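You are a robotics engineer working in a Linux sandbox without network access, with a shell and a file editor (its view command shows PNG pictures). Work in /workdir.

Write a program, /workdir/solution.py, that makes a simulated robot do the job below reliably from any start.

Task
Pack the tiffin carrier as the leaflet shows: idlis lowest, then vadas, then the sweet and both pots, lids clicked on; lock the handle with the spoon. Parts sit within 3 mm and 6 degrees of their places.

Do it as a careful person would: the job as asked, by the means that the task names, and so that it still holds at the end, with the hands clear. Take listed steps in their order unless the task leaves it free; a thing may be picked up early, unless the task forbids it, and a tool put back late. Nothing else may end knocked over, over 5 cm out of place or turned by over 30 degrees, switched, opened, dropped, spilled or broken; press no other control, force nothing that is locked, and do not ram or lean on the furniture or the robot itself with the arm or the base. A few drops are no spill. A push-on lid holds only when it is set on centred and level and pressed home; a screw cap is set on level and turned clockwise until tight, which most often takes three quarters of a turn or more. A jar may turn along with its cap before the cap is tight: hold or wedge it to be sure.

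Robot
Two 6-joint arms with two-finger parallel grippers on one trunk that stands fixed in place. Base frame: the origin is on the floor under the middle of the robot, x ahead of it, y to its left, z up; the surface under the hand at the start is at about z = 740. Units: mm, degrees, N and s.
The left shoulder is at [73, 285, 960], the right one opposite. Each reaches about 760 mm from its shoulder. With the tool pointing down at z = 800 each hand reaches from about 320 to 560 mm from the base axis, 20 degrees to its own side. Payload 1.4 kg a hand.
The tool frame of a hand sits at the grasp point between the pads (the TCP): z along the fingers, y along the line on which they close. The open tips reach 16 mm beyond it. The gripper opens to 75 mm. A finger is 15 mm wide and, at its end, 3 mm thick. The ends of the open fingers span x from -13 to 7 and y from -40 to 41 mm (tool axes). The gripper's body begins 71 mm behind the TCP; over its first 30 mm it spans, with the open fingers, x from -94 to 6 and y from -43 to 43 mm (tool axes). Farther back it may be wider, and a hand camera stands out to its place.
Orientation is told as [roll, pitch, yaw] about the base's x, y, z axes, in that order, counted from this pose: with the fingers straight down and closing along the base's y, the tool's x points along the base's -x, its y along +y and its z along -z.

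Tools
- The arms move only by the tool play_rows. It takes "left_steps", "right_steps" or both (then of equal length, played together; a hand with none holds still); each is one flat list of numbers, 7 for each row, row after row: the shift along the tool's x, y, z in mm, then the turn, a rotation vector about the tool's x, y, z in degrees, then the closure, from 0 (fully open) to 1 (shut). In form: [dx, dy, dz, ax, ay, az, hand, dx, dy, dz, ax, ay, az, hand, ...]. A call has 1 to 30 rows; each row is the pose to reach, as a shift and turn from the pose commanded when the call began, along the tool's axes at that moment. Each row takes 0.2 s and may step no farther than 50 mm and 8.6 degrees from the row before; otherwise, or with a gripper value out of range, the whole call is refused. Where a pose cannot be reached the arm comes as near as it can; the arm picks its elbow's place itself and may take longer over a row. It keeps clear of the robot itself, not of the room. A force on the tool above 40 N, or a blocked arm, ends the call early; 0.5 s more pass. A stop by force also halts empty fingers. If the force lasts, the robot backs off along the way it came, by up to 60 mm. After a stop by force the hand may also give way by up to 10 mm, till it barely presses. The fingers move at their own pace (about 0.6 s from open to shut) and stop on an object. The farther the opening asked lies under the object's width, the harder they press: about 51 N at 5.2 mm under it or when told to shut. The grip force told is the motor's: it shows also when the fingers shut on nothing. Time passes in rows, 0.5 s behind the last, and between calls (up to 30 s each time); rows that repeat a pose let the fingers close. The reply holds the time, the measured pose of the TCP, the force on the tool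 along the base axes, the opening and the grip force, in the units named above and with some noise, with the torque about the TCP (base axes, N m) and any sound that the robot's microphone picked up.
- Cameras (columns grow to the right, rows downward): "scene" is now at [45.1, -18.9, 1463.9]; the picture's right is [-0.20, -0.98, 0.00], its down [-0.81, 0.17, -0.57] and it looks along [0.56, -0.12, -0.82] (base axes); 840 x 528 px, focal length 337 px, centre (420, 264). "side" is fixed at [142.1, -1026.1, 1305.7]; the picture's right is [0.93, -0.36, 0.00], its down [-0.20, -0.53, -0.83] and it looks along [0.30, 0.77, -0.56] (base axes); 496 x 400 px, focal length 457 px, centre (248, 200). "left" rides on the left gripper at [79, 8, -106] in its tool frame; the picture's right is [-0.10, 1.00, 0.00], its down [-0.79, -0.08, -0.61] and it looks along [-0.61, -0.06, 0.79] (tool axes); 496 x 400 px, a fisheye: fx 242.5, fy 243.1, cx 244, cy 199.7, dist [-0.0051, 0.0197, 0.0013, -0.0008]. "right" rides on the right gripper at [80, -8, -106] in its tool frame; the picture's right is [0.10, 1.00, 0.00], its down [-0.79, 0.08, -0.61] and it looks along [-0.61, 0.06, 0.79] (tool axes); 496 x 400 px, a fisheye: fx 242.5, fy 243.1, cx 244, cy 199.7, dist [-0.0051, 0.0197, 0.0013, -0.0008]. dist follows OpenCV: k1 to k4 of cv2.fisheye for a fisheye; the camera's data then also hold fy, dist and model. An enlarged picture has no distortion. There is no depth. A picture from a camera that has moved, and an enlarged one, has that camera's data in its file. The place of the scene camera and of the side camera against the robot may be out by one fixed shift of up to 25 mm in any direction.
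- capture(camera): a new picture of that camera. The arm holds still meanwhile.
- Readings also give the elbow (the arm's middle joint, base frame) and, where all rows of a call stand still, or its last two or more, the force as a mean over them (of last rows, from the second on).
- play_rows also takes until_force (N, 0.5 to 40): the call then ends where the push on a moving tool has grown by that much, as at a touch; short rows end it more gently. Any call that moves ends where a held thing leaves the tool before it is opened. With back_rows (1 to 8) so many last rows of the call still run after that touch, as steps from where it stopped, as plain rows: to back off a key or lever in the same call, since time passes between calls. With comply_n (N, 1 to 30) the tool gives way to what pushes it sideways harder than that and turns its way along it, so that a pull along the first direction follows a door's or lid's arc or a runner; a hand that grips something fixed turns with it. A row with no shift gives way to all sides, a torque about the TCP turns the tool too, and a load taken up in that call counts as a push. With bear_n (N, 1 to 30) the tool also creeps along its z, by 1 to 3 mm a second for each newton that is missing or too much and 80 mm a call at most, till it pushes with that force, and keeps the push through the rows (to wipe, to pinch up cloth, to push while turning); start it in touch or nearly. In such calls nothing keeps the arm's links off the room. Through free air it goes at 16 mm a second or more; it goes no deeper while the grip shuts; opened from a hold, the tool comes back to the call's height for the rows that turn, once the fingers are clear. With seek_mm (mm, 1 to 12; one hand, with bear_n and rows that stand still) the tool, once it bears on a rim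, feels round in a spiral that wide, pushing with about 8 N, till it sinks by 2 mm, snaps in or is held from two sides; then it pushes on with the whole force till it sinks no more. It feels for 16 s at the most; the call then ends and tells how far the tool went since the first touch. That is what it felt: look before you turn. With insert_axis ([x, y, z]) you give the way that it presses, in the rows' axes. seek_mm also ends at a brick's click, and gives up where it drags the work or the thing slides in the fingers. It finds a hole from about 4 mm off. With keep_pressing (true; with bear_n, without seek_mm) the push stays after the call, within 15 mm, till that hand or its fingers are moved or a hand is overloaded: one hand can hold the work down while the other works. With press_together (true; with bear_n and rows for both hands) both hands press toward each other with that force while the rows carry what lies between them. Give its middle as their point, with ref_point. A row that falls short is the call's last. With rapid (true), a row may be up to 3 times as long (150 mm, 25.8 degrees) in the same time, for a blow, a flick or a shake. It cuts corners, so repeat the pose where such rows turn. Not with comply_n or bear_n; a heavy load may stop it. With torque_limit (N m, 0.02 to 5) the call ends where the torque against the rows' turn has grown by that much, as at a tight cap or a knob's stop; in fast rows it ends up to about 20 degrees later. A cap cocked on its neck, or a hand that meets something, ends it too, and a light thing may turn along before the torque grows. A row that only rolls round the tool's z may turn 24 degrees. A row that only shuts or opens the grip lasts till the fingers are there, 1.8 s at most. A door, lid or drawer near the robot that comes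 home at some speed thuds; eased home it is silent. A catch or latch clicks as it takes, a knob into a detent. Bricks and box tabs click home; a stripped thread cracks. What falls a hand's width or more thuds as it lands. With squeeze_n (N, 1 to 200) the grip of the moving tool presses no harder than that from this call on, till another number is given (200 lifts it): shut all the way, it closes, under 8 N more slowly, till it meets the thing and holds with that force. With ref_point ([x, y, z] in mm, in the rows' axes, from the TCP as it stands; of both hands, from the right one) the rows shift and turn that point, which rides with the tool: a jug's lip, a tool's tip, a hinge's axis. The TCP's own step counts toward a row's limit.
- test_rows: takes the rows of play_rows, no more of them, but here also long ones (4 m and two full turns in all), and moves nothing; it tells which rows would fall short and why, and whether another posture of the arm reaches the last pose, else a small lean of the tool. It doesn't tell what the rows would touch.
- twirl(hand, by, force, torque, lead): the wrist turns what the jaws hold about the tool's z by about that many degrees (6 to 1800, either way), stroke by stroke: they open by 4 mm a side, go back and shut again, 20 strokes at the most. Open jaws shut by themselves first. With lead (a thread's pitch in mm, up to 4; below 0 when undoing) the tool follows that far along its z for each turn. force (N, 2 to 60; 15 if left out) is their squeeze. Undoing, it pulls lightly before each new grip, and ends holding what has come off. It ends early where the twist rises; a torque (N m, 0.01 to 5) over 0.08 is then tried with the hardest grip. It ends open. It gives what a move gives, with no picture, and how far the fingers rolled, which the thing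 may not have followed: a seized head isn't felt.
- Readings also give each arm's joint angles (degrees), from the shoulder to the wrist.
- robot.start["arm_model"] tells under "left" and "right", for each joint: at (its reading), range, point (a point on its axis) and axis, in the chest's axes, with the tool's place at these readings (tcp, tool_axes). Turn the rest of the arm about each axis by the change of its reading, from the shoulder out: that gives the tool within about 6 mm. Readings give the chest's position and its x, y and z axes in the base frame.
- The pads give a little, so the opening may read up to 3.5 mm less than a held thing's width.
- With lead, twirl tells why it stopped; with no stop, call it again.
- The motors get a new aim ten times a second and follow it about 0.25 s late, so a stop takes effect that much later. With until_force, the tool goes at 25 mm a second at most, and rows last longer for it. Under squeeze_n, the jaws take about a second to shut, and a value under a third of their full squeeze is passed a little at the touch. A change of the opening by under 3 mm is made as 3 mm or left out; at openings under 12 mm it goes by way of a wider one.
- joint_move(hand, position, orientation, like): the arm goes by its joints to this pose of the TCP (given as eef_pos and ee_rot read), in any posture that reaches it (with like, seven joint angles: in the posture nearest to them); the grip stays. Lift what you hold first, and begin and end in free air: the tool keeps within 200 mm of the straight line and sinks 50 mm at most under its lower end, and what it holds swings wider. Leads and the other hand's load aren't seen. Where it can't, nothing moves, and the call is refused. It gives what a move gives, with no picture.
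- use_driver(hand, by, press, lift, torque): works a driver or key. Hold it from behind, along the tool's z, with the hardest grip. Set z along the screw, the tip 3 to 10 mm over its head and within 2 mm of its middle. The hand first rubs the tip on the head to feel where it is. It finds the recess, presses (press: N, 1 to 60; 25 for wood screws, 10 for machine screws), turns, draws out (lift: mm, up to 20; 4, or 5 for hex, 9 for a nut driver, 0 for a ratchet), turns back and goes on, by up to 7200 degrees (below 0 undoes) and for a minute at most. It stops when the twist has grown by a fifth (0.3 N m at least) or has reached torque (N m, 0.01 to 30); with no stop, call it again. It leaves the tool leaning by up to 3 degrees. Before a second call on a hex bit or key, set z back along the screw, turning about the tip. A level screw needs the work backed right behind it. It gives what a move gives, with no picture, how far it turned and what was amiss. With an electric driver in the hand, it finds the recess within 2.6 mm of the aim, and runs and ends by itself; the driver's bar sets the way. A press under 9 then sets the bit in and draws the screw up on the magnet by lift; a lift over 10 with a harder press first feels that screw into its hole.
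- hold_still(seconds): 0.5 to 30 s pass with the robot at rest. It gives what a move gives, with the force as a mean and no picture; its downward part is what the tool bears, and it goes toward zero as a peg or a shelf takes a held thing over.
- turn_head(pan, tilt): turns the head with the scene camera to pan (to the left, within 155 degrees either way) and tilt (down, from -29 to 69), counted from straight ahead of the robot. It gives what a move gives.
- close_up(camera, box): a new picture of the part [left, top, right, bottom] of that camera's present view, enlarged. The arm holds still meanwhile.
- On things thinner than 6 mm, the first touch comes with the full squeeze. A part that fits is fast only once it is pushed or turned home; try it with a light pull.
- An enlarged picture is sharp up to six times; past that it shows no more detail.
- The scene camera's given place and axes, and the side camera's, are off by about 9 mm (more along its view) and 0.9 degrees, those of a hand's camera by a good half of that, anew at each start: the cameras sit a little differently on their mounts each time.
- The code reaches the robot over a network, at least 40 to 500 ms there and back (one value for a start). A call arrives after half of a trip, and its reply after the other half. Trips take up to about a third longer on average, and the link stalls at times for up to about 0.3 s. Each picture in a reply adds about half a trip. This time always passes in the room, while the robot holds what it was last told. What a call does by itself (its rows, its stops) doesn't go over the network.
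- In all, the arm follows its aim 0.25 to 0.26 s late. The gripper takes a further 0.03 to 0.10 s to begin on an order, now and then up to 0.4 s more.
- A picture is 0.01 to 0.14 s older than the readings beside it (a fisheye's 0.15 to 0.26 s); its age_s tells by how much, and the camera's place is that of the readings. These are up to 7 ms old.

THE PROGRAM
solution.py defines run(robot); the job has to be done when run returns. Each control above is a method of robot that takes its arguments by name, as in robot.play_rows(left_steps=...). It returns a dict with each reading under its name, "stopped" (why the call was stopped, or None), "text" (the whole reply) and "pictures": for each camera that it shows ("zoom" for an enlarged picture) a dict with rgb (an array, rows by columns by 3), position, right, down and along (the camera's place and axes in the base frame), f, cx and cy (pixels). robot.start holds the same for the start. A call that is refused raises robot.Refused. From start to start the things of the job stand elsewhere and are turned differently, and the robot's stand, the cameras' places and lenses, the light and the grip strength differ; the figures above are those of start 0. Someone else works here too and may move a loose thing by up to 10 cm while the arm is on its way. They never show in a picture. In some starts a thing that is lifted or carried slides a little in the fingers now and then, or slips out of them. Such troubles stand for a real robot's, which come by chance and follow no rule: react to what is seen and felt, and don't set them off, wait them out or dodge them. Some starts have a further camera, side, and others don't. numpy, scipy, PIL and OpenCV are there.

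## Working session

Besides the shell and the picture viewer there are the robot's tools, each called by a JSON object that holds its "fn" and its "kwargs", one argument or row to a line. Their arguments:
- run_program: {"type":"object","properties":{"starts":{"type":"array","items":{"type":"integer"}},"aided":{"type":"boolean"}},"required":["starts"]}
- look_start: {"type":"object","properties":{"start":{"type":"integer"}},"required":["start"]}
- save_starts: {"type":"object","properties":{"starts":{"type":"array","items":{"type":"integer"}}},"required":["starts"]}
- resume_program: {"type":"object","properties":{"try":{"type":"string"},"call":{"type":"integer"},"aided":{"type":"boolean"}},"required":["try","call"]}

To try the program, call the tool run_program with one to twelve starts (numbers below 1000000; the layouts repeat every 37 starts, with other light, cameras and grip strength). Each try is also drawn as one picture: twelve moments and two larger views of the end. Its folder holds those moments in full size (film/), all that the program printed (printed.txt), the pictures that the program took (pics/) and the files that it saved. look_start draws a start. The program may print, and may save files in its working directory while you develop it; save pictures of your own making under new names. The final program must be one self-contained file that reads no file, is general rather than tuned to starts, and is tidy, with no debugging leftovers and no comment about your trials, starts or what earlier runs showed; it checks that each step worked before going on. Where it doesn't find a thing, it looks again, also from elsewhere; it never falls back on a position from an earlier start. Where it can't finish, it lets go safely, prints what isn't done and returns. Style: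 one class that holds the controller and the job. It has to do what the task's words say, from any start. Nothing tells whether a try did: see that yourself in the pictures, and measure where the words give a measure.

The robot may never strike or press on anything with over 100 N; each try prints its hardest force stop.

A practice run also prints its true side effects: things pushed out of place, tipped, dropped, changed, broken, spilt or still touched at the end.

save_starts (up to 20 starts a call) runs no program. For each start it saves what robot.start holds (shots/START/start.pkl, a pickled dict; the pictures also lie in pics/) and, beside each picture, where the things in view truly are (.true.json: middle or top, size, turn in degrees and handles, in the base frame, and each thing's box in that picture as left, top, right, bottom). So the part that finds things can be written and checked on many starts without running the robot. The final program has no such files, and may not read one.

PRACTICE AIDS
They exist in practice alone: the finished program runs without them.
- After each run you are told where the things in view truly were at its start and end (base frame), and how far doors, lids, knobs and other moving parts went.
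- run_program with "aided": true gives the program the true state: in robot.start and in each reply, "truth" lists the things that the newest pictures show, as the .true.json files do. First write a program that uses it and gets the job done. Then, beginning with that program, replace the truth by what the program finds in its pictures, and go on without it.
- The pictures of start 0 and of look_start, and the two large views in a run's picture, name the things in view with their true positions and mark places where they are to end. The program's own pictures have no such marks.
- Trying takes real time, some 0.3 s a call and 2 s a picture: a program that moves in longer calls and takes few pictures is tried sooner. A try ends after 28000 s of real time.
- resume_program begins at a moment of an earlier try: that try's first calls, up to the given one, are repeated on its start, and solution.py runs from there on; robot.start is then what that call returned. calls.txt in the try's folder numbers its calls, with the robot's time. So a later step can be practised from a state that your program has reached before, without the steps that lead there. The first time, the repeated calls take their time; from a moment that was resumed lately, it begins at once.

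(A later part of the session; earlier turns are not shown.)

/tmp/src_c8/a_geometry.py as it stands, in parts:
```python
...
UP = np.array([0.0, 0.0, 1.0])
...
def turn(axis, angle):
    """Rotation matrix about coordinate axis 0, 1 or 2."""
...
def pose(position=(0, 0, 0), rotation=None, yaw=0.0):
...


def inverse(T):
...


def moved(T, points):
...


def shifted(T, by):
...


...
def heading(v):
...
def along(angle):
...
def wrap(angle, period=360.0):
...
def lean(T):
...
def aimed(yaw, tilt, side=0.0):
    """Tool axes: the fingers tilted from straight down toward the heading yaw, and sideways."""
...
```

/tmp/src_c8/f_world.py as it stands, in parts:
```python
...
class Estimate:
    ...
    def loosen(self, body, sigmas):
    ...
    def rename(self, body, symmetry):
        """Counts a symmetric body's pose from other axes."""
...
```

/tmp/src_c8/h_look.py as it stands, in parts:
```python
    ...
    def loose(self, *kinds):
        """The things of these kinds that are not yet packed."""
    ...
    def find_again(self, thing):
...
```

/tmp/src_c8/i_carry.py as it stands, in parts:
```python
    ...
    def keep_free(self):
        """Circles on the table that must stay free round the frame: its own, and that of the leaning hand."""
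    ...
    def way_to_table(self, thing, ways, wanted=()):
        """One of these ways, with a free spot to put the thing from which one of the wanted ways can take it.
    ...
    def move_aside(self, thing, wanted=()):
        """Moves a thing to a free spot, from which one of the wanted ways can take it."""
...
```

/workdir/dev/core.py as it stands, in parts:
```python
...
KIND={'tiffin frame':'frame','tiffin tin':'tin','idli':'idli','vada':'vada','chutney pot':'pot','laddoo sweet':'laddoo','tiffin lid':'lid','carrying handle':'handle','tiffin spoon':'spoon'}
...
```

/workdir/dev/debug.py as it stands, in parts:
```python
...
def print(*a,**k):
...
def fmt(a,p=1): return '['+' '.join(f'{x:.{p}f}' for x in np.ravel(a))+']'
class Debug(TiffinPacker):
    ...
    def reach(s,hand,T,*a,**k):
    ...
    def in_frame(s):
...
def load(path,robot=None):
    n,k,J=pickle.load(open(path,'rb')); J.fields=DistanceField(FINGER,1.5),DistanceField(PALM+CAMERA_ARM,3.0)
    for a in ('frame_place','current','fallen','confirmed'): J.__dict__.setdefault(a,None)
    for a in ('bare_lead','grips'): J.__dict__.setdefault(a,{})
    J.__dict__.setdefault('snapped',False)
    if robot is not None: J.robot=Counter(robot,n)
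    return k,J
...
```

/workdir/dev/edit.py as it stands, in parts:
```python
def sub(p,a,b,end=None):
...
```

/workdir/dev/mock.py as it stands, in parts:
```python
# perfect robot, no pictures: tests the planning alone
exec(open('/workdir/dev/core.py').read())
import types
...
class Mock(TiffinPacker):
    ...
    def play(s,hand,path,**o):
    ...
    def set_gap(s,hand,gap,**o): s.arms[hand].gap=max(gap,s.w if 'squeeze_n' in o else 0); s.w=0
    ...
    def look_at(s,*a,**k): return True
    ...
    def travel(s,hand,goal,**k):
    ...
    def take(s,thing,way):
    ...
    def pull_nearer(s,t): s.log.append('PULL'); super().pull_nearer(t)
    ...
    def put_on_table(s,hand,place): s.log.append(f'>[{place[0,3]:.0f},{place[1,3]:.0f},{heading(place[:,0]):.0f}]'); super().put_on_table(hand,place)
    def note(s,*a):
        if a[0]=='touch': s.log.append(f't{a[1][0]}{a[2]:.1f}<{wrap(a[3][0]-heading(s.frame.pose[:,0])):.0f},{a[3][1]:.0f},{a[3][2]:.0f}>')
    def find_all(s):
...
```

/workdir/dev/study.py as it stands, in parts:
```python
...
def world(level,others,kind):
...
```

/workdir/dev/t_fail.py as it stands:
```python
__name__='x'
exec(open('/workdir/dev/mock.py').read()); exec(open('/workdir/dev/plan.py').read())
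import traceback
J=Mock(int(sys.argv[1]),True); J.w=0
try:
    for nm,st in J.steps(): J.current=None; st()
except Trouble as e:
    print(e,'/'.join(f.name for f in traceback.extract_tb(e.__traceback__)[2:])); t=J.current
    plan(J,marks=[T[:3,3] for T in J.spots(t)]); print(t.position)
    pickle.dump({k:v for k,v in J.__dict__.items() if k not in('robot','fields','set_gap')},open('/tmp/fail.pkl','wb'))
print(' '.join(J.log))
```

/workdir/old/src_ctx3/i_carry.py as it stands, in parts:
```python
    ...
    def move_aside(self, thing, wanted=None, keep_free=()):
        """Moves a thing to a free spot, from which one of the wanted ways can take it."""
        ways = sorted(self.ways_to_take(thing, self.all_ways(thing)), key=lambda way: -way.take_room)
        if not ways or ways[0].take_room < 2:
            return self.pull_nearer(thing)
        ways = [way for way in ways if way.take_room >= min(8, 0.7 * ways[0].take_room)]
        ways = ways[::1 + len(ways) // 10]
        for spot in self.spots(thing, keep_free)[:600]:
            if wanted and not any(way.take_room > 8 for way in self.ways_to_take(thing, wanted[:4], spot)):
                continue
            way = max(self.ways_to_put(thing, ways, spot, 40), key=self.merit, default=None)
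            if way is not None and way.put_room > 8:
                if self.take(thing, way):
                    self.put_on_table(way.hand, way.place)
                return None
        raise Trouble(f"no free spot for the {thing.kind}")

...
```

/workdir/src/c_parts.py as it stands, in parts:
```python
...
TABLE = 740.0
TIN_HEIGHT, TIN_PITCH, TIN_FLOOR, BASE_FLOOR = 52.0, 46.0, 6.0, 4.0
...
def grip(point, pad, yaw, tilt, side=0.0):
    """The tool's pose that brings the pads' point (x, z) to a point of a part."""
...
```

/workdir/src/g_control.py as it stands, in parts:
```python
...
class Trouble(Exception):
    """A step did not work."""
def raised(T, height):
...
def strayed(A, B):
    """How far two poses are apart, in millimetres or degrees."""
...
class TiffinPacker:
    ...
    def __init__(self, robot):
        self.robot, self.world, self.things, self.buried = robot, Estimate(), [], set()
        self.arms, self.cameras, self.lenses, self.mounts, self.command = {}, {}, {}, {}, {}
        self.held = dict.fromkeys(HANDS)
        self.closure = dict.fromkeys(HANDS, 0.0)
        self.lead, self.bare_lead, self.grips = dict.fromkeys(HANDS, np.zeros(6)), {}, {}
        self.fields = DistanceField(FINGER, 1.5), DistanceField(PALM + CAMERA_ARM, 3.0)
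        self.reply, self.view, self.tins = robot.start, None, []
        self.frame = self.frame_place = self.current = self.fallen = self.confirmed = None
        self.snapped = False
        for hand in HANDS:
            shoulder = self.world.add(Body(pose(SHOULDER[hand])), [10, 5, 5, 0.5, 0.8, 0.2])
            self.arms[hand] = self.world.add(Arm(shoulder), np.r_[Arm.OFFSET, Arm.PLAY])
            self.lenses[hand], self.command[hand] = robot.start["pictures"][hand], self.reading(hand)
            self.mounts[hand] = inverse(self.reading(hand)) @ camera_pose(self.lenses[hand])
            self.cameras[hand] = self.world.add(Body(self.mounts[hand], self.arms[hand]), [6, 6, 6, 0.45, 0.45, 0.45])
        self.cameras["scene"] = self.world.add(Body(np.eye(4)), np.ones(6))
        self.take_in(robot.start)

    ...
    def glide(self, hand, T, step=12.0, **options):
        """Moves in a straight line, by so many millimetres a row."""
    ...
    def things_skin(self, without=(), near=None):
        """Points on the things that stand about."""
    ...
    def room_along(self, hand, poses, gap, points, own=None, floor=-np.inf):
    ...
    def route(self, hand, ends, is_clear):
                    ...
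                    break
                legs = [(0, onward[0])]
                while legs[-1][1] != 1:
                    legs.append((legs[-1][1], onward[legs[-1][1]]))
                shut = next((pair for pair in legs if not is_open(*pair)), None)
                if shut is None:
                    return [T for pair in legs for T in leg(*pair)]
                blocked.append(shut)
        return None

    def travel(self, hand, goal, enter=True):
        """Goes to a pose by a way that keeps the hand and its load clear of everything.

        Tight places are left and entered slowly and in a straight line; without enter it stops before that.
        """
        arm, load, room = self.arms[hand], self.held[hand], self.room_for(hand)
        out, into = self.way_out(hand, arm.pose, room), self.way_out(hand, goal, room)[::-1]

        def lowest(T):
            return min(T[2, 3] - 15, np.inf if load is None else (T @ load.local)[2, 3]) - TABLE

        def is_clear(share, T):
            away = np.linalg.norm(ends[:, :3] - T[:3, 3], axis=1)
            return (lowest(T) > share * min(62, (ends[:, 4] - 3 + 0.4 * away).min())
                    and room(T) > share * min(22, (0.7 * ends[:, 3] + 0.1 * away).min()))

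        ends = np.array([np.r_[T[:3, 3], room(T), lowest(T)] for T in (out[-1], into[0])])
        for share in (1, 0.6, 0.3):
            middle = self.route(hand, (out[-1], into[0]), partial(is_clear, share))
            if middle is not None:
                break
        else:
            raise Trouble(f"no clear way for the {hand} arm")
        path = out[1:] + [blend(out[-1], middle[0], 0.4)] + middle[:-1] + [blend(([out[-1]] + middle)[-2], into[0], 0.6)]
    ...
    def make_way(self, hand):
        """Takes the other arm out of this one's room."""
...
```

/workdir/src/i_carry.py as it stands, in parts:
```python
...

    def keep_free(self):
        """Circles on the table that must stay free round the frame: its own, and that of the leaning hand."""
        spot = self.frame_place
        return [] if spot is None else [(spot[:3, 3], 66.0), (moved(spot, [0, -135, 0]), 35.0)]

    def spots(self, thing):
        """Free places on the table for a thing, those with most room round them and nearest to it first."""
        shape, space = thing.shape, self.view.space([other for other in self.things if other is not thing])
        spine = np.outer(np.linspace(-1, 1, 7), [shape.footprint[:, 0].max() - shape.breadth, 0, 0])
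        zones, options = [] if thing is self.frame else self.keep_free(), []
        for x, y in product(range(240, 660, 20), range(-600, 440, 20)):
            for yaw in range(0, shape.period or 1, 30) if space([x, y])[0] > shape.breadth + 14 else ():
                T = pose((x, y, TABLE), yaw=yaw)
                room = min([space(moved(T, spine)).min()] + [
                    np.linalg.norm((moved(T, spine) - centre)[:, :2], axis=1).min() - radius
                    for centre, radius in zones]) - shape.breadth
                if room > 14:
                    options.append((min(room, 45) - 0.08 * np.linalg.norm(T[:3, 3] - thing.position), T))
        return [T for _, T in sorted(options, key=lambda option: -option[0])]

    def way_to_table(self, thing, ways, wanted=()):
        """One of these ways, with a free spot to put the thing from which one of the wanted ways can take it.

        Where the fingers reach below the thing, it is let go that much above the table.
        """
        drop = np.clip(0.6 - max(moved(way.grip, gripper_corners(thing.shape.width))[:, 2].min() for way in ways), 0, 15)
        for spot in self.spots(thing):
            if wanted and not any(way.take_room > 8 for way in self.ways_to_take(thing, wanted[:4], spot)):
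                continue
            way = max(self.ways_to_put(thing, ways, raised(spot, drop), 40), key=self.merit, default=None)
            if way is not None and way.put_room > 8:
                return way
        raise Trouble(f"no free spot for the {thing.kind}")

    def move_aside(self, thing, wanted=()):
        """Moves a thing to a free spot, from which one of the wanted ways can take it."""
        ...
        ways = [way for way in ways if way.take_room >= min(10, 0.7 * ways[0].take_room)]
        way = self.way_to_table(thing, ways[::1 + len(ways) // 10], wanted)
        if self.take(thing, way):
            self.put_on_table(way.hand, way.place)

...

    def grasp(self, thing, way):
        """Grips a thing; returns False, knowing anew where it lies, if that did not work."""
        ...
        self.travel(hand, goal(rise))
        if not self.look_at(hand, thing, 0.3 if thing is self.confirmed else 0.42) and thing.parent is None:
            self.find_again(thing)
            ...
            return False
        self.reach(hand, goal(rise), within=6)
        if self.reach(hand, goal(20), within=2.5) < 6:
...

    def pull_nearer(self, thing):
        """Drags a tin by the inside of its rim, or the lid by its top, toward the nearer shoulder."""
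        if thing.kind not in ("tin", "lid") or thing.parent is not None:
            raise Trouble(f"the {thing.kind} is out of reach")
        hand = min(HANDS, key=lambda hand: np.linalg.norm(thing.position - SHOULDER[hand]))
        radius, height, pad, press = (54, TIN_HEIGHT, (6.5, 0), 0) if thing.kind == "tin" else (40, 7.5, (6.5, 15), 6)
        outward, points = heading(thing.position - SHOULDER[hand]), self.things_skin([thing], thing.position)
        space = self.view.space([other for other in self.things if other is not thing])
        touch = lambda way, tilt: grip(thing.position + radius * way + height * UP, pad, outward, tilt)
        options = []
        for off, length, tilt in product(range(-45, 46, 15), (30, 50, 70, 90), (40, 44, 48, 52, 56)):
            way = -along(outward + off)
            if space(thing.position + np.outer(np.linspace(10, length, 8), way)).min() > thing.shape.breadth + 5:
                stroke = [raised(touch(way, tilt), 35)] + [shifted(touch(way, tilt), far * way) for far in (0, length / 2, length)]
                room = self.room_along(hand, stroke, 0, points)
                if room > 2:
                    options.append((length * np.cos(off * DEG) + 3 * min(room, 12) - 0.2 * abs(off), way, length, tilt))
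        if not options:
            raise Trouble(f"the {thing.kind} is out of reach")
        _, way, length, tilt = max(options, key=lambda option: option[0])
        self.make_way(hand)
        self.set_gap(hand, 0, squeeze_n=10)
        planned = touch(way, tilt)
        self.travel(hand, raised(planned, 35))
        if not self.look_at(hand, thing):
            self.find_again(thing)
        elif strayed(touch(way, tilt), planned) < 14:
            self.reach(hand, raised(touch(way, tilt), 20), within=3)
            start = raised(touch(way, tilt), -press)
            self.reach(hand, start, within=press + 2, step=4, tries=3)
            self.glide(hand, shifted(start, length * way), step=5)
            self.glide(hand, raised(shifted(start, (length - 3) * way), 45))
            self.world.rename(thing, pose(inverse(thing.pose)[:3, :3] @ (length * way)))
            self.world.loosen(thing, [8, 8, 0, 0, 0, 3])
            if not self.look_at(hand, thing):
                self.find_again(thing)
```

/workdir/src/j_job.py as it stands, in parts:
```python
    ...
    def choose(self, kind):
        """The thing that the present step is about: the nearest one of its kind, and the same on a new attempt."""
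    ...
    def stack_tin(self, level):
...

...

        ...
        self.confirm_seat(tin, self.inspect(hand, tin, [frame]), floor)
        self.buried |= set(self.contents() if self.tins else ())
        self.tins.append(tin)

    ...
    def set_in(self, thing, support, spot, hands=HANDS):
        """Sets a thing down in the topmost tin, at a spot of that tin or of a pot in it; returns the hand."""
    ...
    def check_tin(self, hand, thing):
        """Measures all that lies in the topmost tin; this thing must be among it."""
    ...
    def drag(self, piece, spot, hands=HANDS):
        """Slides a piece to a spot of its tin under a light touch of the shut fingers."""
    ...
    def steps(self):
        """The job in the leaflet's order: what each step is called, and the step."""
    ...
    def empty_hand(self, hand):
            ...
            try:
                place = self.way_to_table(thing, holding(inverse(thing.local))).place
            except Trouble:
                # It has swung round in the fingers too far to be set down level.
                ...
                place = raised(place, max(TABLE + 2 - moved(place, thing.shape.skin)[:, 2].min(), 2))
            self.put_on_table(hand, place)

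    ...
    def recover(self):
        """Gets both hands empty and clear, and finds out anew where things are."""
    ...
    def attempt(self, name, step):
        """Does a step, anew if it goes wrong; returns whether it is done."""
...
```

View /tmp/plan.png

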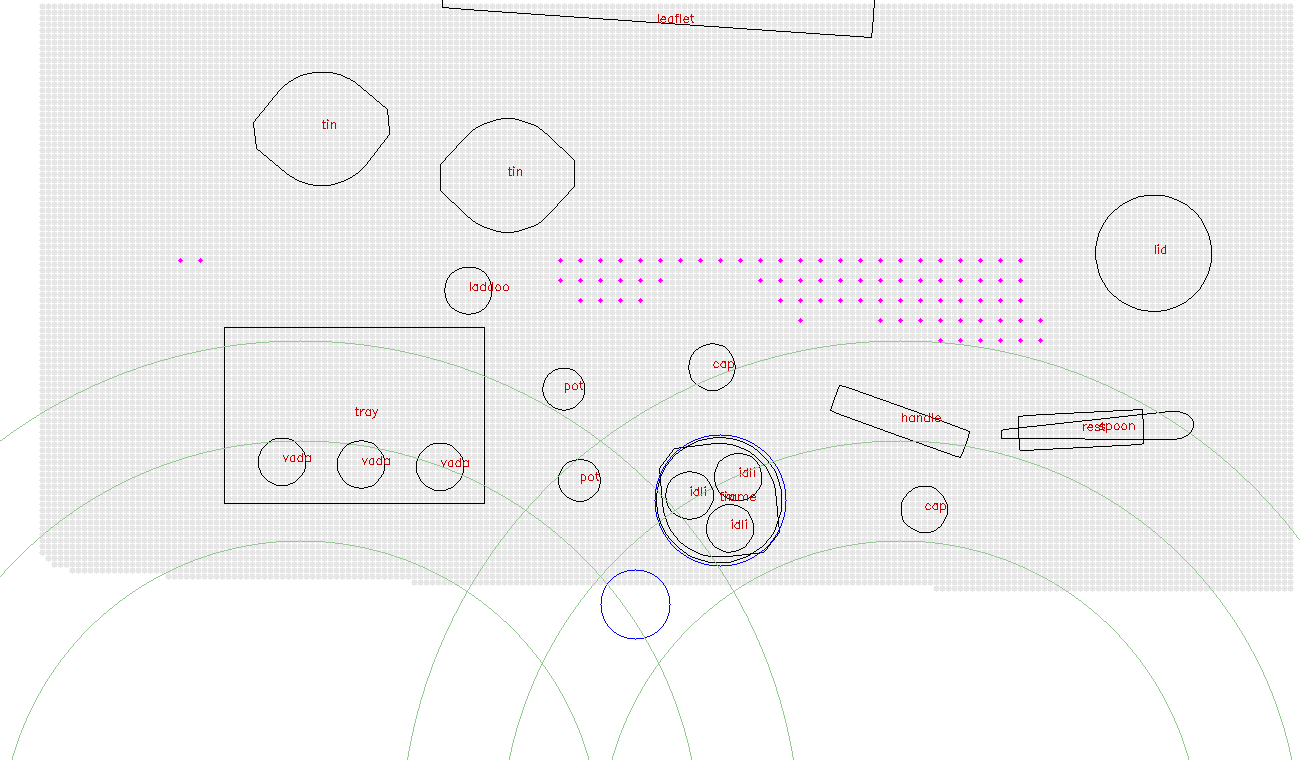

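```bash
cd /workdir; grep -l "layout" dev/*.py; cat dev/core.py; ls shots | tr '\n' ' '; sed -n 1,98p src/e_survey.py; sed -n 1,36p src/c_parts.py
```

```text
dev/mock.py
import os; os.environ["OPENBLAS_NUM_THREADS"]="1"
import pickle, json, glob, time, sys
_src=''.join(open(f).read() for f in sorted(glob.glob('/workdir/src/*.py'))); _f=f'/tmp/all_{hash(_src)%1000 if 0 else 0}.py'; open(_f,'w').write(_src); exec(compile(_src,_f,'exec'))
np.set_printoptions(precision=2,suppress=True,linewidth=200)
from PIL import Image, ImageDraw
def grid(ims,out='/tmp/m.png',cols=4,scale=1.,labels=None):
    ims=[Image.fromarray(np.clip(i,0,255).astype(np.uint8)) for i in ims]
    if scale!=1: ims=[i.resize((int(i.width*scale),int(i.height*scale)),Image.LANCZOS) for i in ims]
    w=max(i.width for i in ims); h=max(i.height for i in ims); rows=(len(ims)+cols-1)//cols
    M=Image.new('RGB',(w*min(cols,len(ims)),h*rows))
    for k,i in enumerate(ims):
        if labels is not None: ImageDraw.Draw(i).text((3,3),str(labels[k]),fill=(255,255,0))
        M.paste(i,((k%cols)*w,(k//cols)*h))
    M.save(out)
def draw(im,fit,ok=True):
    for u,s in zip(fit.line.pixels,fit.support):
        x,y=int(u[0]),int(u[1]); im[y,x]=im[y-1,x]=((0,255,0) if ok else (255,255,0)) if s>.4 else (255,0,255)
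KIND={'tiffin frame':'frame','tiffin tin':'tin','idli':'idli','vada':'vada','chutney pot':'pot','laddoo sweet':'laddoo','tiffin lid':'lid','carrying handle':'handle','tiffin spoon':'spoon'}
def survey_data():
    out={}
    for d in glob.glob('/workdir/runs/013_start*')+glob.glob('/workdir/runs/009_start*'):
        L=pickle.load(open(d+'/log.pkl','rb')); P=[e for e in L if e['kind']=='pic' and e['h']=='scene']
        out[int(d.split('start')[1])]=([e['pic'] for e in P],P[0]['truth'] or L[0]['r']['truth'])
    return dict(sorted(out.items()))
0 1 10 11 12 13 14 15 16 17 18 19 2 3 4 5 6 7 8 9 

# ---------------------------------------------------------------- finding things in the head camera's picture

TABLE_COLOUR = np.array([128.0, 84.0, 64.0])
PALETTE = (("table", (128, 84, 64)), ("table", (84, 58, 44)), ("steel", (205, 208, 195)), ("steel", (140, 142, 126)),
           ("steel", (165, 150, 130)), ("black", (36, 35, 32)), ("black", (58, 58, 54)), ("blue", (52, 106, 190)),
           ("green", (62, 128, 58)), ("chutney", (78, 104, 46)), ("orange", (236, 160, 52)), ("orange", (205, 132, 36)),
           ("fried", (160, 92, 40)), ("fried", (178, 120, 66)))
ALIKE = {"green": ("green", "chutney"), "chutney": ("green", "chutney")}


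def hues(rgb):
    """Colours as hue first and brightness second."""
    return np.log(np.asarray(rgb, np.float32) + 6) @ np.float32([[1, 0, 0], [-1, -1, 0.4], [0, 1, 0]])


class PlanView:
    """A picture of the table, sorted into colours and redrawn from straight above."""
    CELL, LOW, HIGH = 3.0, np.array([150.0, -900.0]), np.array([1050.0, 560.0])

    def __init__(self, lens, camera):
        self.lens, self.camera = lens, camera
        self.cells = np.stack(np.meshgrid(*map(np.arange, self.LOW, self.HIGH, [self.CELL] * 2), indexing="ij"), -1)
        middle = (np.abs(self.cells - [520, -150]) < [180, 420]).all(-1)
        table = np.median(self.redrawn(lens["image"], 0)[middle], axis=0)
        colours = hues(lens["image"] * (TABLE_COLOUR / np.maximum(table, 1)))
        self.nearest = np.linalg.norm(colours[:, :, None] - hues([rgb for _, rgb in PALETTE]), axis=3).argmin(2)
        labels, _ = ndimage.label(ndimage.binary_opening(self.layer("table", 0) > 0.5, iterations=2))
        top = np.argwhere(labels == np.bincount(labels[middle], minlength=2)[1:].argmax() + 1)[:, ::-1]
        self.top = np.zeros(middle.shape, np.uint8)
        if len(top):
            cv2.fillConvexPoly(self.top, cv2.convexHull(top.astype(np.int32)), 1)

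    def redrawn(self, image, height):
        points = np.c_[self.cells.reshape(-1, 2), np.full(self.cells[..., 0].size, TABLE + height)]
        pixels = project(self.lens, moved(inverse(self.camera), points)).reshape(self.cells.shape)
        return cv2.remap(image, (pixels - 0.5).astype(np.float32), None, cv2.INTER_LINEAR)

    def layer(self, colour, height):
        wanted = np.array([name in ALIKE.get(colour, (colour,)) for name, _ in PALETTE], np.float32)
        return self.redrawn(wanted[self.nearest], height)

    def space(self, things, edge=True):
        """A function that tells how far points lie from these things and from the table's edge."""
        free = self.top.copy() if edge else np.ones_like(self.top)
        for thing in things:
            corners = (moved(thing.pose, thing.shape.footprint)[:, :2] - self.LOW)[:, ::-1] / self.CELL
            cv2.fillConvexPoly(free, corners.round().astype(np.int32), 0)
        distance = cv2.distanceTransform(free, cv2.DIST_L2, 5) * self.CELL
        return lambda points: ndimage.map_coordinates(
            distance, ((np.atleast_2d(points)[:, :2] - self.LOW) / self.CELL).T, order=1)

    def stencil(self, mark, yaw):
        """Weights that count a colour inside a mark's patches and against it round them."""
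        half = int(max(np.hypot(*patch[:, :2].T).max() for patch in mark.patches) / self.CELL) + 7
        inside, ignored = np.zeros((2,) + (2 * half + 1,) * 2, np.uint8)
        for canvas, patches in ((inside, mark.patches), (ignored, mark.ignored)):
            for patch in patches:
                corners = (patch @ turn(2, yaw).T)[:, 1::-1] / self.CELL + half
                cv2.fillConvexPoly(canvas, (corners * 16).round().astype(np.int32), 1, shift=4)
        away = cv2.distanceTransform(1 - inside, cv2.DIST_L2, 3) * self.CELL
        ring = (away > 5) & (away < 16) & (ignored == 0)
        return (inside / inside.sum() - ring / ring.sum()).astype(np.float32)

    def candidates(self, mark, count):
        """The places where a mark fits best, as (score, pose on the table)."""
        layer = self.layer(mark.colour, mark.height)
        best, best_yaw = np.zeros_like(layer), np.zeros_like(layer)
        for yaw in mark.yaws:
            scores = cv2.filter2D(layer, -1, self.stencil(mark, yaw), borderType=cv2.BORDER_CONSTANT)
            best, best_yaw = np.maximum(best, scores), np.where(scores > best, yaw, best_yaw)
        best *= cv2.distanceTransform(np.pad(self.top, 1), cv2.DIST_L2, 3)[1:-1, 1:-1] * self.CELL > mark.inland
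        peaks = np.argwhere((best == ndimage.maximum_filter(best, 13)) & (best > 0.25))
        found = []
        for cell in sorted(map(tuple, peaks), key=lambda cell: -best[cell]):
            if len(found) < count and all(np.linalg.norm(self.cells[cell] - T[:2, 3]) > 35 for _, T in found):
                found.append((best[cell], pose(np.r_[self.cells[cell], TABLE], yaw=best_yaw[cell])))
        return found


def best_turn(lens, shape, T):
    """The turn about its own axis with which a shape at T (camera's axes) fits best, and the gain by it."""
    yaws = np.arange(0, shape.period, 3.0)
    scores = [glance(lens, shape, T @ pose(yaw=yaw)) for yaw in yaws]
    return wrap(yaws[np.argmax(scores)], shape.period), max(scores) - scores[0]


def recognise(lens, camera, shape, T):
    """Tries a shape at about this pose in an enlarged picture; returns how well it fits, and its pose."""
    for turned in (0.1, 4.0) if shape.spun else (4.0,):
        fit = match(lens, shape, inverse(camera) @ T, np.diag(np.square([6, 6, 7, 0.6, 0.6, turned])), ())
        if fit is None:
            return 0.0, T
        T = T @ from_vector(fit.change)
        if turned < 1:
            T = T @ pose(yaw=best_turn(lens, shape, inverse(camera) @ T)[0])
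    return fit.score - 0.01 * (fit.change[2] / 7) ** 2, T


# ---------------------------------------------------------------- the parts of the carrier and the things round it

TABLE = 740.0
TIN_HEIGHT, TIN_PITCH, TIN_FLOOR, BASE_FLOOR = 52.0, 46.0, 6.0, 4.0
UPRIGHT_X, UPRIGHT_TOP = 61.0, 186.0
CAP_SEAT, LID_SEAT, HANDLE_SEAT, SPOON_SEAT = 22.7, 142.0, 166.0, 168.5
SOFT = 6.0  # newtons that food may be squeezed with
SPOON_HOME, SPOON_TIP, SPOON_NECK = 18.6, 97.0, -53.0
# Places in a tin, whose x runs from upright to upright.
BACK, FRONT_LEFT, FRONT_RIGHT = np.array([[0, 30, TIN_FLOOR], [-26, -15, TIN_FLOOR], [26, -15, TIN_FLOOR]])


def marked(colour, height, *patches, yaws=(0,), ignored=(), inland=12):
    """What a thing shows from above: patches of a colour at a height, to be tried at these turns."""
    return SimpleNamespace(colour=colour, height=height, patches=patches, yaws=yaws, ignored=ignored, inland=inland)


def part(solids, mark, count=1, period=0, edges=(), bodies=(), skin=None, grips=(), width=0.0, opening=0.0,
         least_gap=None, squeeze=40.0, growth=0.35, off_tone=0.0, pinch=None):
    """period: degrees after which it looks the same (0: round). width, opening and squeeze belong to its grips."""
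    corners = np.vstack(solids)
    if pinch is not None:
        grips = [pinch.grip(tilt, side, 0) for tilt in (0, 10, 18, 26, 32, 38, 44, 50, 54)
                 for side in range(-pinch.side, pinch.side + 1, 4)]
    skin = np.vstack([skin_of(solid) for solid in solids]) if skin is None else skin
    return SimpleNamespace(
        planes=np.array([planes_of(solid) for solid in solids]), mark=mark, count=count, period=period,
        edges=np.vstack(list(edges) + [np.zeros((0, 16))]), bodies=bodies, skin=skin, grips=list(grips),
        width=width, least_gap=width - 7 if least_gap is None else least_gap, opening=opening,
        squeeze=squeeze, growth=growth, off_tone=off_tone, pinch=pinch, height=corners[:, 2].max(),
        radius=np.hypot(*corners[:, :2].T).max(), breadth=corners[:, 1].max(),
        spun=period and len(mark.yaws) == 1,
        footprint=corners[ConvexHull(corners[:, :2]).vertices] * [1, 1, 0])
```

```bash
cd /workdir; ls shots/9 shots/9/pics; python - <<'EOF'
exec(open('/workdir/dev/core.py').read())
t=json.load(open(glob.glob('shots/9/pics/*scene*.true.json')[0])); t=t if isinstance(t,list) else t.get('things',t)
print([(x['name'],x.get('centre')) for x in t]); print(t[0])
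for n in range(20):
    T={}
    for f in glob.glob(f'shots/{n}/pics/*.true.json'):
        t=json.load(open(f)); t=t if isinstance(t,list) else t['things']
        for x in t: T[(x['name'],tuple(x['centre']))]=x
    D={}
    for (nm,c),x in T.items():
        d=min(np.linalg.norm((np.array(c)-SHOULDER[h])[:2]) for h in HANDS) if KIND.get(nm) not in('idli','vada') else np.linalg.norm((np.array(c)-SHOULDER['left'])[:2])
        D.setdefault(KIND.get(nm,nm),[]).append(round(d))
    print(n,' '.join(f'{k}{sorted(v)}' for k,v in sorted(D.items()) if k in SHAPES or 'lid' in k).replace(', ',','))
EOF
```

```text
shots/9:
pics
start.pkl

shots/9/pics:
000_left.json
000_left.png
000_left.true.json
000_right.json
000_right.png
000_right.true.json
000_scene.json
000_scene.png
000_scene.true.json
000_side.json
000_side.png
000_side.true.json
[('tiffin frame', [683.0, -65.0, 833.0]), ('tiffin tin', [714.0, 91.0, 766.0]), ('tiffin tin', [636.0, -293.0, 766.0]), ('tiffin tin', [758.0, 275.0, 766.0]), ('idli', [505.0, 308.0, 755.0]), ('vada', [427.0, 310.0, 754.0]), ('idli', [504.0, 230.0, 755.0]), ('vada', [426.0, 232.0, 754.0]), ('idli', [503.0, 152.0, 755.0]), ('vada', [425.0, 154.0, 754.0]), ('chutney pot', [503.0, 32.0, 755.0]), ('chutney pot', [427.0, -87.0, 755.0]), ('laddoo sweet', [600.0, 128.0, 758.0]), ('tiffin lid', [646.0, -551.0, 752.0]), ('carrying handle', [476.0, -301.0, 765.0]), ('tiffin spoon', [471.0, -497.0, 754.0])]
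{'name': 'tiffin frame', 'centre': [683.0, -65.0, 833.0], 'size': [125.0, 125.0, 187.0], 'yaw': 179.0, 'tilt': 0, 'foot_top_z': [740.0, 927.0], 'box': [465, 138, 513, 232]}
0 frame[448] handle[403] idli[339,385,439] laddoo[330] lid[641] pot[237,418] spoon[357] tin[518,536,607] vada[275,329,392]
1 frame[523] handle[531] idli[416,427,450] laddoo[386] lid[723] pot[337,476] spoon[392] tin[575,608,635] vada[338,351,379]
2 frame[524] handle[408] idli[391,427,473] laddoo[312] lid[696] pot[283,318] spoon[406] tin[536,579,600] vada[320,363,416]
3 frame[437] handle[489] idli[393,405,429] laddoo[327] lid[590] pot[283,438] spoon[327] tin[421,627,652] vada[315,329,361]
4 frame[473] handle[489] idli[367,418,476] laddoo[303] lid[659] pot[283,322] spoon[376] tin[439,496,571] vada[307,367,433]
5 frame[558] handle[426] idli[371,385,413] laddoo[499] lid[617] pot[223,282] spoon[329] tin[363,532,604] vada[294,311,345]
6 frame[416] handle[473] idli[324,342,375] laddoo[584] lid[608] pot[335,412] spoon[352] tin[428,486,590] vada[246,269,310]
7 frame[406] handle[410] idli[349,396,450] laddoo[274] lid[570] pot[291,564] spoon[350] tin[527,527,581] vada[285,340,402]
8 frame[544] handle[442] idli[340,379,430] laddoo[417] lid[592] pot[303,397] spoon[261] tin[549,560,573] vada[271,319,377]
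9 frame[666] handle[416] idli[445,449,467] laddoo[567] lid[637] pot[424,518] spoon[456] tin[576,687,698] vada[367,372,393]
10 frame[518] handle[366] idli[327,363,410] laddoo[334] lid[615] pot[304,524] spoon[417] tin[507,509,574] vada[256,300,356]
11 frame[431] handle[417] idli[360,388,428] laddoo[237] lid[546] pot[322,578] spoon[337] tin[486,514,608] vada[286,320,368]
12 frame[614] handle[462] idli[460,486,523] laddoo[420] lid[729] pot[363,442] spoon[393] tin[530,648,668] vada[385,416,458]
13 frame[480] handle[422] idli[318,328,355] laddoo[346] lid[661] pot[329,431] spoon[286] tin[532,533,639] vada[241,253,286]
14 frame[508] handle[476] idli[378,391,419] laddoo[380] lid[633] pot[298,420] spoon[372] tin[542,545,596] vada[300,317,350]
15 frame[564] handle[470] idli[360,375,405] laddoo[346] lid[689] pot[464,479] spoon[364] tin[502,581,584] vada[282,301,338]
16 frame[597] handle[483] idli[407,427,459] laddoo[410] lid[662] pot[299,460] spoon[360] tin[573,612,649] vada[330,354,393]
17 frame[597] handle[412] idli[421,447,484] laddoo[347] lid[663] pot[439,572] spoon[367] tin[652,662,686] vada[347,378,421]
18 frame[643] handle[488] idli[447,450,465] laddoo[689] lid[677] pot[331,538] spoon[436] tin[373,572,720] vada[370,372,391]
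19 frame[486] handle[441] idli[397,419,452] laddoo[231] lid[701] pot[280,368] spoon[470] tin[352,501,654] vada[321,347,388]
```

```bash
cd /workdir; cat > dev/t_reach.py <<'EOF'
__name__='x'
exec(open('/workdir/dev/mock.py').read())
J=Mock(9,True); J.w=0; J.find_all()
none=np.zeros((0,3))
def maxreach(f):
    lo,hi=400,860
    if not f(lo+150) and not f(lo+200): return 0
    lo=lo+150
    while hi-lo>2:
        m=(lo+hi)/2
        if f(m): lo=m
        else: hi=m
    return round(lo)
at=lambda d,yaw=0:pose((73+d,285,TABLE),yaw=yaw)
for kind in ('laddoo','pot','cap','lid','idli'):
    sh=SHAPES[kind]
    print(kind,[(t,maxreach(lambda d:J.room_along('left',[at(d)@sh.pinch.grip(t,0,0),raised(at(d)@sh.pinch.grip(t,0,0),35)],sh.opening,none)>3)) for t in (32,38,44,47,50,52,54,56)])
for kind in ('tin','frame','handle'):
    sh=SHAPES[kind]
    print(kind,[max(maxreach(lambda d:J.room_along('left',[at(d,y)@g,raised(at(d,y)@g,35)],sh.opening,none)>3) for g in sh.grips if lean(g)<135 or kind=='handle') for y in range(0,180,30)])
for h in (3,10,20,35,52):
    best=[]
    for roll in (0,30,60,90,180):
        r=[]
        for t in range(40,86,3):
            R=aimed(0,t)@turn(2,roll)
            f=lambda d:J.room_along('left',[pose(at(d)[:3,3]+(h+u)*UP-R@[3.5,0,15],R) for u in (0,35)],0,none)>3
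            r.append((maxreach(f),t))
        best.append((roll,max(r)))
    print('touch',h,best)
EOF
python dev/t_reach.py; sed -n 100,142p src/a_geometry.py; sed -n 152,191p src/a_geometry.py
```

```text
laddoo [(32, 611), (38, 637), (44, 661), (47, 672), (50, 683), (52, 0), (54, 0), (56, 0)]
pot [(32, 611), (38, 636), (44, 660), (47, 672), (50, 683), (52, 690), (54, 0), (56, 0)]
cap [(32, 613), (38, 638), (44, 663), (47, 0), (50, 0), (52, 0), (54, 0), (56, 0)]
lid [(32, 612), (38, 637), (44, 661), (47, 672), (50, 683), (52, 0), (54, 0), (56, 0)]
idli [(32, 612), (38, 638), (44, 663), (47, 674), (50, 0), (52, 0), (54, 0), (56, 0)]
tin [693, 693, 693, 686, 693, 693]
frame [608, 594, 607, 667, 680, 695]
handle [641, 653, 630, 575, 0, 0]
touch 3 [(0, (671, 46)), (30, (675, 46)), (60, (684, 46)), (90, (733, 61)), (180, (0, 85))]
touch 10 [(0, (682, 49)), (30, (684, 49)), (60, (720, 58)), (90, (738, 64)), (180, (0, 85))]
touch 20 [(0, (692, 52)), (30, (695, 52)), (60, (733, 64)), (90, (745, 70)), (180, (0, 85))]
touch 35 [(0, (711, 58)), (30, (713, 58)), (60, (745, 70)), (90, (751, 76)), (180, (0, 85))]
touch 52 [(0, (729, 64)), (30, (730, 64)), (60, (753, 76)), (90, (755, 79)), (180, (0, 85))]
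TOOL_DOWN = np.diag([-1.0, 1.0, -1.0])
FULL_GAP = 75.0
# Joints: swing, shoulder, elbow, wrist pitch, wrist side tilt, roll.
JOINT_LOW = np.array([-140.0, -88.0, FOREARM_BEND + 7, -80.0, -88.0, -118.0])
JOINT_HIGH = np.array([140.0, 118.0, 175.0, 80.0, 88.0, 118.0])
LEAD_LIMIT = np.array([5, 5, 8, 2, 2, 2])
SHAKE = np.outer([1, -0.8, 0.6, -0.45, 0.3, -0.15, 0], [0.4, 1.2, -0.8, 0.5, -0.5, 0.5])


def arm_chain(q):
    """The tool's pose, a point on each joint's axis, and the axes."""
    out, side = along(q[0]), along(q[0] + 90)
    rises = np.array([90 - q[1], 90 + FOREARM_BEND - q[1] - q[2], 90 - q[1] - q[2] - q[3]]) * DEG
    points = [0 * out, SHOULDER_OUT * out]
    for length, rise in zip((UPPER_ARM, FOREARM, WRIST_LINK), rises):
        points.append(points[-1] + length * (np.cos(rise) * out + np.sin(rise) * UP))
    link = turn(2, q[0]) @ turn(1, q[1] + q[2] + q[3] - 180)
    R = link @ turn(0, q[4]) @ TOOL_DOWN @ turn(2, q[5])
    return (pose(points[-1] + R @ WRIST_TO_TCP, R), np.array(points + points[-1:]),
            np.array([UP, side, side, side, link[:, 0], R[:, 2]]))


def joints_for(T):
    """Joint angles for a tool pose; beyond reach the elbow's angle comes out below its range."""
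    wrist = T[:3, 3] - T[:3, :3] @ WRIST_TO_TCP
    swing = heading(wrist)
    R = turn(2, -swing) @ T[:3, :3]
    tilt, side = np.arctan2(R[0, 2], -R[2, 2]) / DEG, np.arcsin(np.clip(R[1, 2], -1, 1)) / DEG
    roll = heading((turn(1, -tilt) @ turn(0, side) @ TOOL_DOWN).T @ R[:, 0])
    out = np.hypot(*wrist[:2]) - SHOULDER_OUT - WRIST_LINK * np.sin(tilt * DEG)
    up = wrist[2] + WRIST_LINK * np.cos(tilt * DEG)
    cosine = (out ** 2 + up ** 2 - UPPER_ARM ** 2 - FOREARM ** 2) / (2 * UPPER_ARM * FOREARM)
    bend = np.arccos(np.clip(cosine, -1, 1))
    shoulder = 90 - (np.arctan2(up, out) + np.arctan2(
        FOREARM * np.sin(bend), UPPER_ARM + FOREARM * np.cos(bend))) / DEG
    elbow = bend / DEG + FOREARM_BEND
    return np.array([swing, shoulder, elbow, 180 - tilt - shoulder - elbow, side, roll])


def joint_margin(q):
    return min((q - JOINT_LOW).min(), (JOINT_HIGH - q).min())


                     np.arcsin(R[2, 0]) / DEG, np.arctan2(R[2, 1], R[2, 2]) / DEG])


def from_polar(v):
    return pose(v[1] * along(v[0]) + v[2] * UP, aimed(v[0] + v[3], v[4], v[5]))


def steps_between(A, B, shift, angle):
    """How many steps of at most this shift and angle lead from one pose to another."""
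    way = to_vector(inverse(A) @ B)
    return int(np.ceil(max(np.linalg.norm(way[:3]) / shift, np.linalg.norm(way[3:]) / angle, 1e-3)))


def blend(A, B, share):
    way = to_vector(inverse(A) @ B)
    return A @ from_vector(share * way)


# ---------------------------------------------------------------- cameras

def camera_pose(picture):
    return trued(pose(picture["position"], np.c_[picture["right"], picture["down"], picture["along"]]))


def project(lens, points):
    """Pixels of points given in the camera's axes."""
    p = np.atleast_2d(points)
    if lens.get("model") == "fisheye":
        radius = np.maximum(np.hypot(p[:, 0], p[:, 1]), 1e-9)
        angle = np.arctan2(radius, p[:, 2])
        scale = angle * np.polyval(np.r_[lens["dist"][::-1], 1], angle ** 2) / radius
    else:
        scale = 1 / np.maximum(p[:, 2], 1e-3)
    return p[:, :2] * scale[:, None] * [lens["f"], lens.get("fy", lens["f"])] + [lens["cx"], lens["cy"]]


def sample(image, pixels):
    """Bilinear look-up at an (n, m, 2) array of pixel positions."""
    return cv2.remap(image, (pixels - 0.5).astype(np.float32), None, cv2.INTER_LINEAR,
                     borderMode=cv2.BORDER_REPLICATE)
```

```bash
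cd /workdir; grep -n "buried\|way_to_table\|keep_free" src/*.py; cat > /tmp/e4.py <<'EOF'
exec(open('/workdir/dev/edit.py').read())
import glob
for f in glob.glob('/workdir/src/*.py'):
    s=open(f).read(); open(f,'w').write(s.replace('self.buried','self.disregarded'))
sub('i','''    def keep_free(self):''','''    def keep_free(self):
        """Circles on the table that must stay free round the frame: its own, and that of the leaning hand."""
        spot = self.frame_place
        return [] if spot is None else [(spot[:3, 3], 66.0), (moved(spot, [0, -135, 0]), 35.0)]

    def spots(self, thing):
        """Free places on the table for a thing, those with most room round them and nearest to it first."""
        shape, options = thing.shape, []
        space = self.view.space([other for other in self.things if other is not thing and other not in self.disregarded])
        spine = np.outer(np.linspace(-1, 1, 7), [shape.footprint[:, 0].max() - shape.breadth, 0, 0])
        zones = [] if thing is self.frame else self.keep_free() + self.reserved
''',end='        for x, y in product(range(240')
sub('i','''        """One of these ways, with a free spot to put the thing from which one of the wanted ways can take it.
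''','''        """One of these ways, with a free spot for the thing from which one of the wanted ways can take it; or None.
''')
sub('i','''        raise Trouble(f"no free spot for the {thing.kind}")

''','''        return None

    def clear_spot(self, thing, ways, wanted):
        """Moves as few small things as need be, so that there is such a spot."""
        small = [other for other in self.loose("pot", "cap", "laddoo", "handle") if other is not thing]
        self.disregarded |= set(small)
        way = self.way_to_table(thing, ways, wanted)
        for other in small if way else ():
            self.disregarded.remove(other)
            despite = self.way_to_table(thing, ways, wanted)
            if despite is None:
                self.disregarded.add(other)
            way = despite or way
        in_way = [other for other in small if other in self.disregarded]
        self.disregarded -= set(small)
        if way is None:
            raise Trouble(f"no free spot for the {thing.kind}")
        self.reserved = [(way.place[:3, 3], thing.shape.radius + 25)]
        try:
            for other in in_way:
                self.move_aside(other)
        finally:
            self.reserved = []

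''')
sub('i','''        way = self.way_to_table(thing, ways[::1 + len(ways) // 10], wanted)
        if self.take(thing, way):
''','''        ways = ways[::1 + len(ways) // 10]
        way = self.way_to_table(thing, ways, wanted)
        if way is None and self.reserved:
            raise Trouble(f"no free spot for the {thing.kind}")
        if way is None:
            self.clear_spot(thing, ways, wanted)
        elif self.take(thing, way):
''')
sub('i','''    def pull_nearer(self, thing):''','''    def pull_nearer(self, thing):
        """Drags a thing that is too far to be gripped toward the nearer shoulder, with the shut fingers laid on it."""
        if thing.kind not in PULLS or thing.parent is not None:
            raise Trouble(f"the {thing.kind} is out of reach")
        radius, height, overhang, press = PULLS[thing.kind]
        hand = min(HANDS, key=lambda hand: np.linalg.norm(thing.position - SHOULDER[hand]))
        outward, points = heading(thing.position - SHOULDER[hand]), self.things_skin([thing], thing.position)
        space, options = self.view.space([other for other in self.things if other is not thing]), []
        section = box((-5.4, 6.5), (-3, 3), (15 - overhang,))

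        def touch(way, R):
            corners = section @ R.T
            return pose(thing.position + radius * way + height * UP - np.r_[corners[:, :2].mean(0), corners[:, 2].min()], R)

        for off, length in product(range(-45, 46, 15), (20, 35, 55, 80)):
            way = -along(outward + off)
            if space(thing.position + np.outer(np.linspace(10, length, 8), way)).min() < thing.shape.breadth + 5:
                continue
            for tilt, roll in product(range(40, 77, 4), (0, 90, -90)):
                R = aimed(outward, tilt) @ turn(2, roll)
                stroke = [shifted(touch(way, R), far * way + up * UP) for far in (0, length) for up in (35, 0)]
                room = self.room_along(hand, stroke, 0, points, floor=2)
                if room > 2:
                    gain = min(length, 2 * thing.shape.radius - 10) * np.cos(off * DEG) - 0.1 * length
                    options.append((gain + 3 * min(room, 12) - 0.2 * abs(off) - 0.1 * abs(roll) - 0.1 * tilt, way, length, R))
        if not options:
            raise Trouble(f"the {thing.kind} is out of reach")
        _, way, length, R = max(options, key=lambda option: option[0])
        self.note("pull", thing.kind, hand, length, wrap(heading(-way) - outward), lean(pose(UP, R)), R[2, 1])
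        self.make_way(hand)
        self.set_gap(hand, 0, squeeze_n=10)
        planned = touch(way, R)
        self.travel(hand, raised(planned, 35))
        if not self.sure_of(hand, thing) or strayed(touch(way, R), planned) > 14:
            return
        self.reach(hand, raised(touch(way, R), 10), within=2)
        start = raised(touch(way, R), -press)
        self.glide(hand, start, step=2)
        self.note("pull touch", self.arms[hand].position - touch(way, R)[:3, 3], self.reply[hand + "_wrist_force"])
        self.play(hand, [shifted(start, far * way) for far in np.arange(4, length + 1, 4)])
        self.note("pulled", self.arms[hand].position - touch(way, R)[:3, 3], self.reply[hand + "_wrist_force"])
        self.glide(hand, raised(self.arms[hand].pose, 40), step=6)
        self.world.rename(thing, pose(inverse(thing.pose)[:3, :3] @ (length * way)))
        self.world.loosen(thing, [8, 8, 0, 0, 0, 6])
        if not self.look_at(hand, thing):
            self.find_again(thing)
''',end='')
sub('i','''    def grasp(self, thing, way):''','''    def sure_of(self, hand, thing):
        """Looks whether a thing that the hand has come to is still there; if not, finds it anew."""
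        if self.look_at(hand, thing, 0.3 if thing is self.confirmed else 0.42) or thing.parent is not None:
            return True
        self.find_again(thing)
        self.confirmed = thing
        return False

    def grasp(self, thing, way):''')
sub('i','''        if not self.look_at(hand, thing, 0.3 if thing is self.confirmed else 0.42) and thing.parent is None:''','''        if not self.sure_of(hand, thing) or strayed(goal(0), planned) > 14:
            return False
''',end='        self.reach(hand, goal(rise), within=6)')
sub('j','''            try:
                place = self.way_to_table(thing, holding(inverse(thing.local))).place''','''            level = self.way_to_table(thing, holding(inverse(thing.local)))
            way = level or self.way_to_table(thing, holding(self.grips[hand]))
            if way is None:
                raise Trouble(f"no free spot for the {thing.kind}")
            place = way.place
            if not level:
                # It has swung round in the fingers too far to be set down level.
                place = place @ self.grips[hand] @ thing.local
                place = raised(place, max(TABLE + 2 - moved(place, thing.shape.skin)[:, 2].min(), 2))
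''',end='            self.put_on_table(hand, place)')
sub('g','self.reply, self.view, self.tins = robot.start, None, []','self.reply, self.view, self.tins, self.reserved = robot.start, None, [], []')
s=open('/workdir/src/c_parts.py').read()
s+='''# Where shut fingers are laid on a thing to pull it: so far ahead of its middle and so high, their tips so far beyond
# that point, and aimed so far below it.
PULLS = {"tin": (51, TIN_HEIGHT, 15, 0), "lid": (38, 7.5, 0, 14), "frame": (30, 4, 0, 14), "cap": (4, 10.5, 0, 12),
         "pot": (-20, 30, 7, 8), "laddoo": (-7, 35.5, 6, 8)}
'''
open('/workdir/src/c_parts.py','w').write(s)
EOF
python /tmp/e4.py; sed -i "s/J.__dict__.setdefault('snapped',False)/J.__dict__.setdefault('snapped',False); J.__dict__.setdefault('reserved',[]); J.__dict__.setdefault('disregarded',J.__dict__.get('buried'))/" dev/debug.py
python - <<'EOF'
s=open('/workdir/dev/mock.py').read()
s=s.replace("        if a[0]=='touch'","        if a[0]=='pull': s.log.append(f'<{a[1]},{a[2][0]},{a[3]},off{a[4]:.0f},t{180-a[5]:.0f},r{a[6]:.1f}>')\n        if a[0]=='touch'")
open('/workdir/dev/mock.py','w').write(s)
EOF
(timeout 550 python dev/t_fail.py 9 & timeout 550 python dev/mock.py 18; wait)
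```

```text
src/g_control.py:30:        self.robot, self.world, self.things, self.buried = robot, Estimate(), [], set()
src/g_control.py:173:            and thing not in self.held.values() and (thing not in self.buried or thing.kind == "tin")])
src/h_look.py:25:                   if thing not in self.buried and np.linalg.norm(thing.position - self.cameras[camera].position) < (
src/i_carry.py:74:    def keep_free(self):
src/i_carry.py:83:        zones, options = [] if thing is self.frame else self.keep_free(), []
src/i_carry.py:94:    def way_to_table(self, thing, ways, wanted=()):
src/i_carry.py:115:        way = self.way_to_table(thing, ways[::1 + len(ways) // 10], wanted)
src/j_job.py:12:        (centre, radius), (side, side_radius) = self.keep_free()
src/j_job.py:164:        self.buried |= set(self.contents() if self.tins else ())
src/j_job.py:350:        self.buried |= set(self.contents())
src/j_job.py:478:                place = self.way_to_table(thing, holding(inverse(thing.local))).place
src/j_job.py:481:                place = self.way_to_table(thing, holding(self.grips[hand])).place @ self.grips[hand] @ thing.local
18 143s rows 3788 LIMIT-5 LIMIT-0 cap:r26/0(29,29) >[520,-100,40] frame:r54/0(39,39) >[400,-40,-123] tin:r22/0(39,14) idli:l26/8(16,6) tl6.3<75,18,11> idli:l34/-8(16,5) tl8.5<93,8,-12> idli:l44/0(15,7) tin:r22/0(39,14) vada:l30/8(13,6) tl8.0<84,10,12> vada:l34/-8(17,6) tl8.8<99,8,-12> vada:l42/0(17,7) PULL <tin,l,80,off0,t52,r0.0> tin:l52/0(14,16) >[480,-220,90] tin:r22/0(39,19) PULL <laddoo,l,80,off0,t56,r0.0> laddoo:l44/0(18,8) pot:r42/0(29,9) pot:r18/0(26,39) >[560,-380,-10] pot:r8/0(34,6) cap:r38/0(18,5) tl10.0<45,10,2> cap:r6/0(36,5) tr10.0<123,8,0> lid:r50/0(4,14) handle:r20/0(39,28) spoon:r0/0(8,20) >[520,-540,-90] spoon:r34/0(19,22)
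pot:l18/0(39,39) >[420,20,-40] frame:r54/0(39,39) >[400,-120,-129] tin:r22/0(39,14) idli:l26/8(14,6) tl6.3<75,18,11> idli:l30/-8(15,5) tl6.4<102,18,-11> idli:l44/0(20,7) cap:r18/0(39,39) >[380,-420,-20] tin:l52/0(9,16) >[400,-260,90] tin:r22/0(27,14) vada:l30/8(9,6) tl8.1<84,22,12> vada:l34/-8(15,6) tl8.7<96,18,-12> vada:l42/0(19,7) PULL <tin,l,80,off0,t44,r0.0> tin:l32/0(32,14) laddoo:l44/0(18,8) pot:r42/0(23,9) pot:l18/0(39,27) >[480,0,-40] pot:r8/0(15,6) cap:r38/0(19,5) tr10.0<69,8,0> cap:r6/0(39,5) tr10.0<159,8,0> lid:r38/0(28,15) handle:r20/0(39,28) spoon:r0/0(8,23) >[560,-500,-90] spoon:r34/0(19,28)
```

```bash
cd /workdir; cat > dev/x_drag.py <<'EOF'
def extra(J):
    me=int(os.getcwd().split('start')[-1].split('_')[0])
    dist=lambda t:min(np.linalg.norm((t.position-SHOULDER[h])[:2]) for h in HANDS)
    def true(t):
        c=[x for x in J.robot.truth or [] if KIND.get(x['name'])==t.kind]
        if not c: return None
        x=min(c,key=lambda x:np.linalg.norm(np.array(x['centre'])-t.position)); return x['centre'],x['tilt']
    for kind in {1:('lid','cap'),12:('lid','tin'),18:('tin','laddoo'),9:('tin','pot','laddoo')}[me]:
        t=max(J.loose(kind),key=dist); p=t.position; print('PULLTEST',kind,fmt(p),round(dist(t)),true(t))
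        try: J.pull_nearer(t)
        except Trouble: J.recover()
        print('PULLTEST moved',fmt(t.position-p),round(dist(t)),true(t))
    for k in (2,3):
        pickle.dump((J.robot.n,k,J),open(f'ck{k}.pkl','wb')); print(f'STEP {k} x call {J.robot.n}')
        assert J.attempt(*J.steps()[k])
    pickle.dump((J.robot.n,4,J),open(f'ck4.pkl','wb')); print(f'STEP 4 x call {J.robot.n}')
    kind='idli' if me in (1,18) else 'vada'; Debug.LIGHT=9 if me in (1,9) else 6
    for spot,start in ((FRONT_LEFT,np.array([-13,12,TIN_FLOOR])),(FRONT_RIGHT,np.array([14.5,15.5,TIN_FLOOR]))):
        J.current=None
        J.check_tin(J.set_in(J.choose(kind),J.tins[-1],start,['left']),J.current)
        J.drag(J.current,spot,['left']); J.note('off',J.off(J.current,spot)); J.in_frame()
        for d in ([0,3,0],[-3*np.sign(spot[0]),0,0],[0,0,0]):
            J.drag(J.current,spot+d,['left']); J.note('off',J.off(J.current,spot+d)); J.in_frame()
EOF
python dev/go.py until=2 tries=2 extra=x_drag.py
```

```text
(no output)
```

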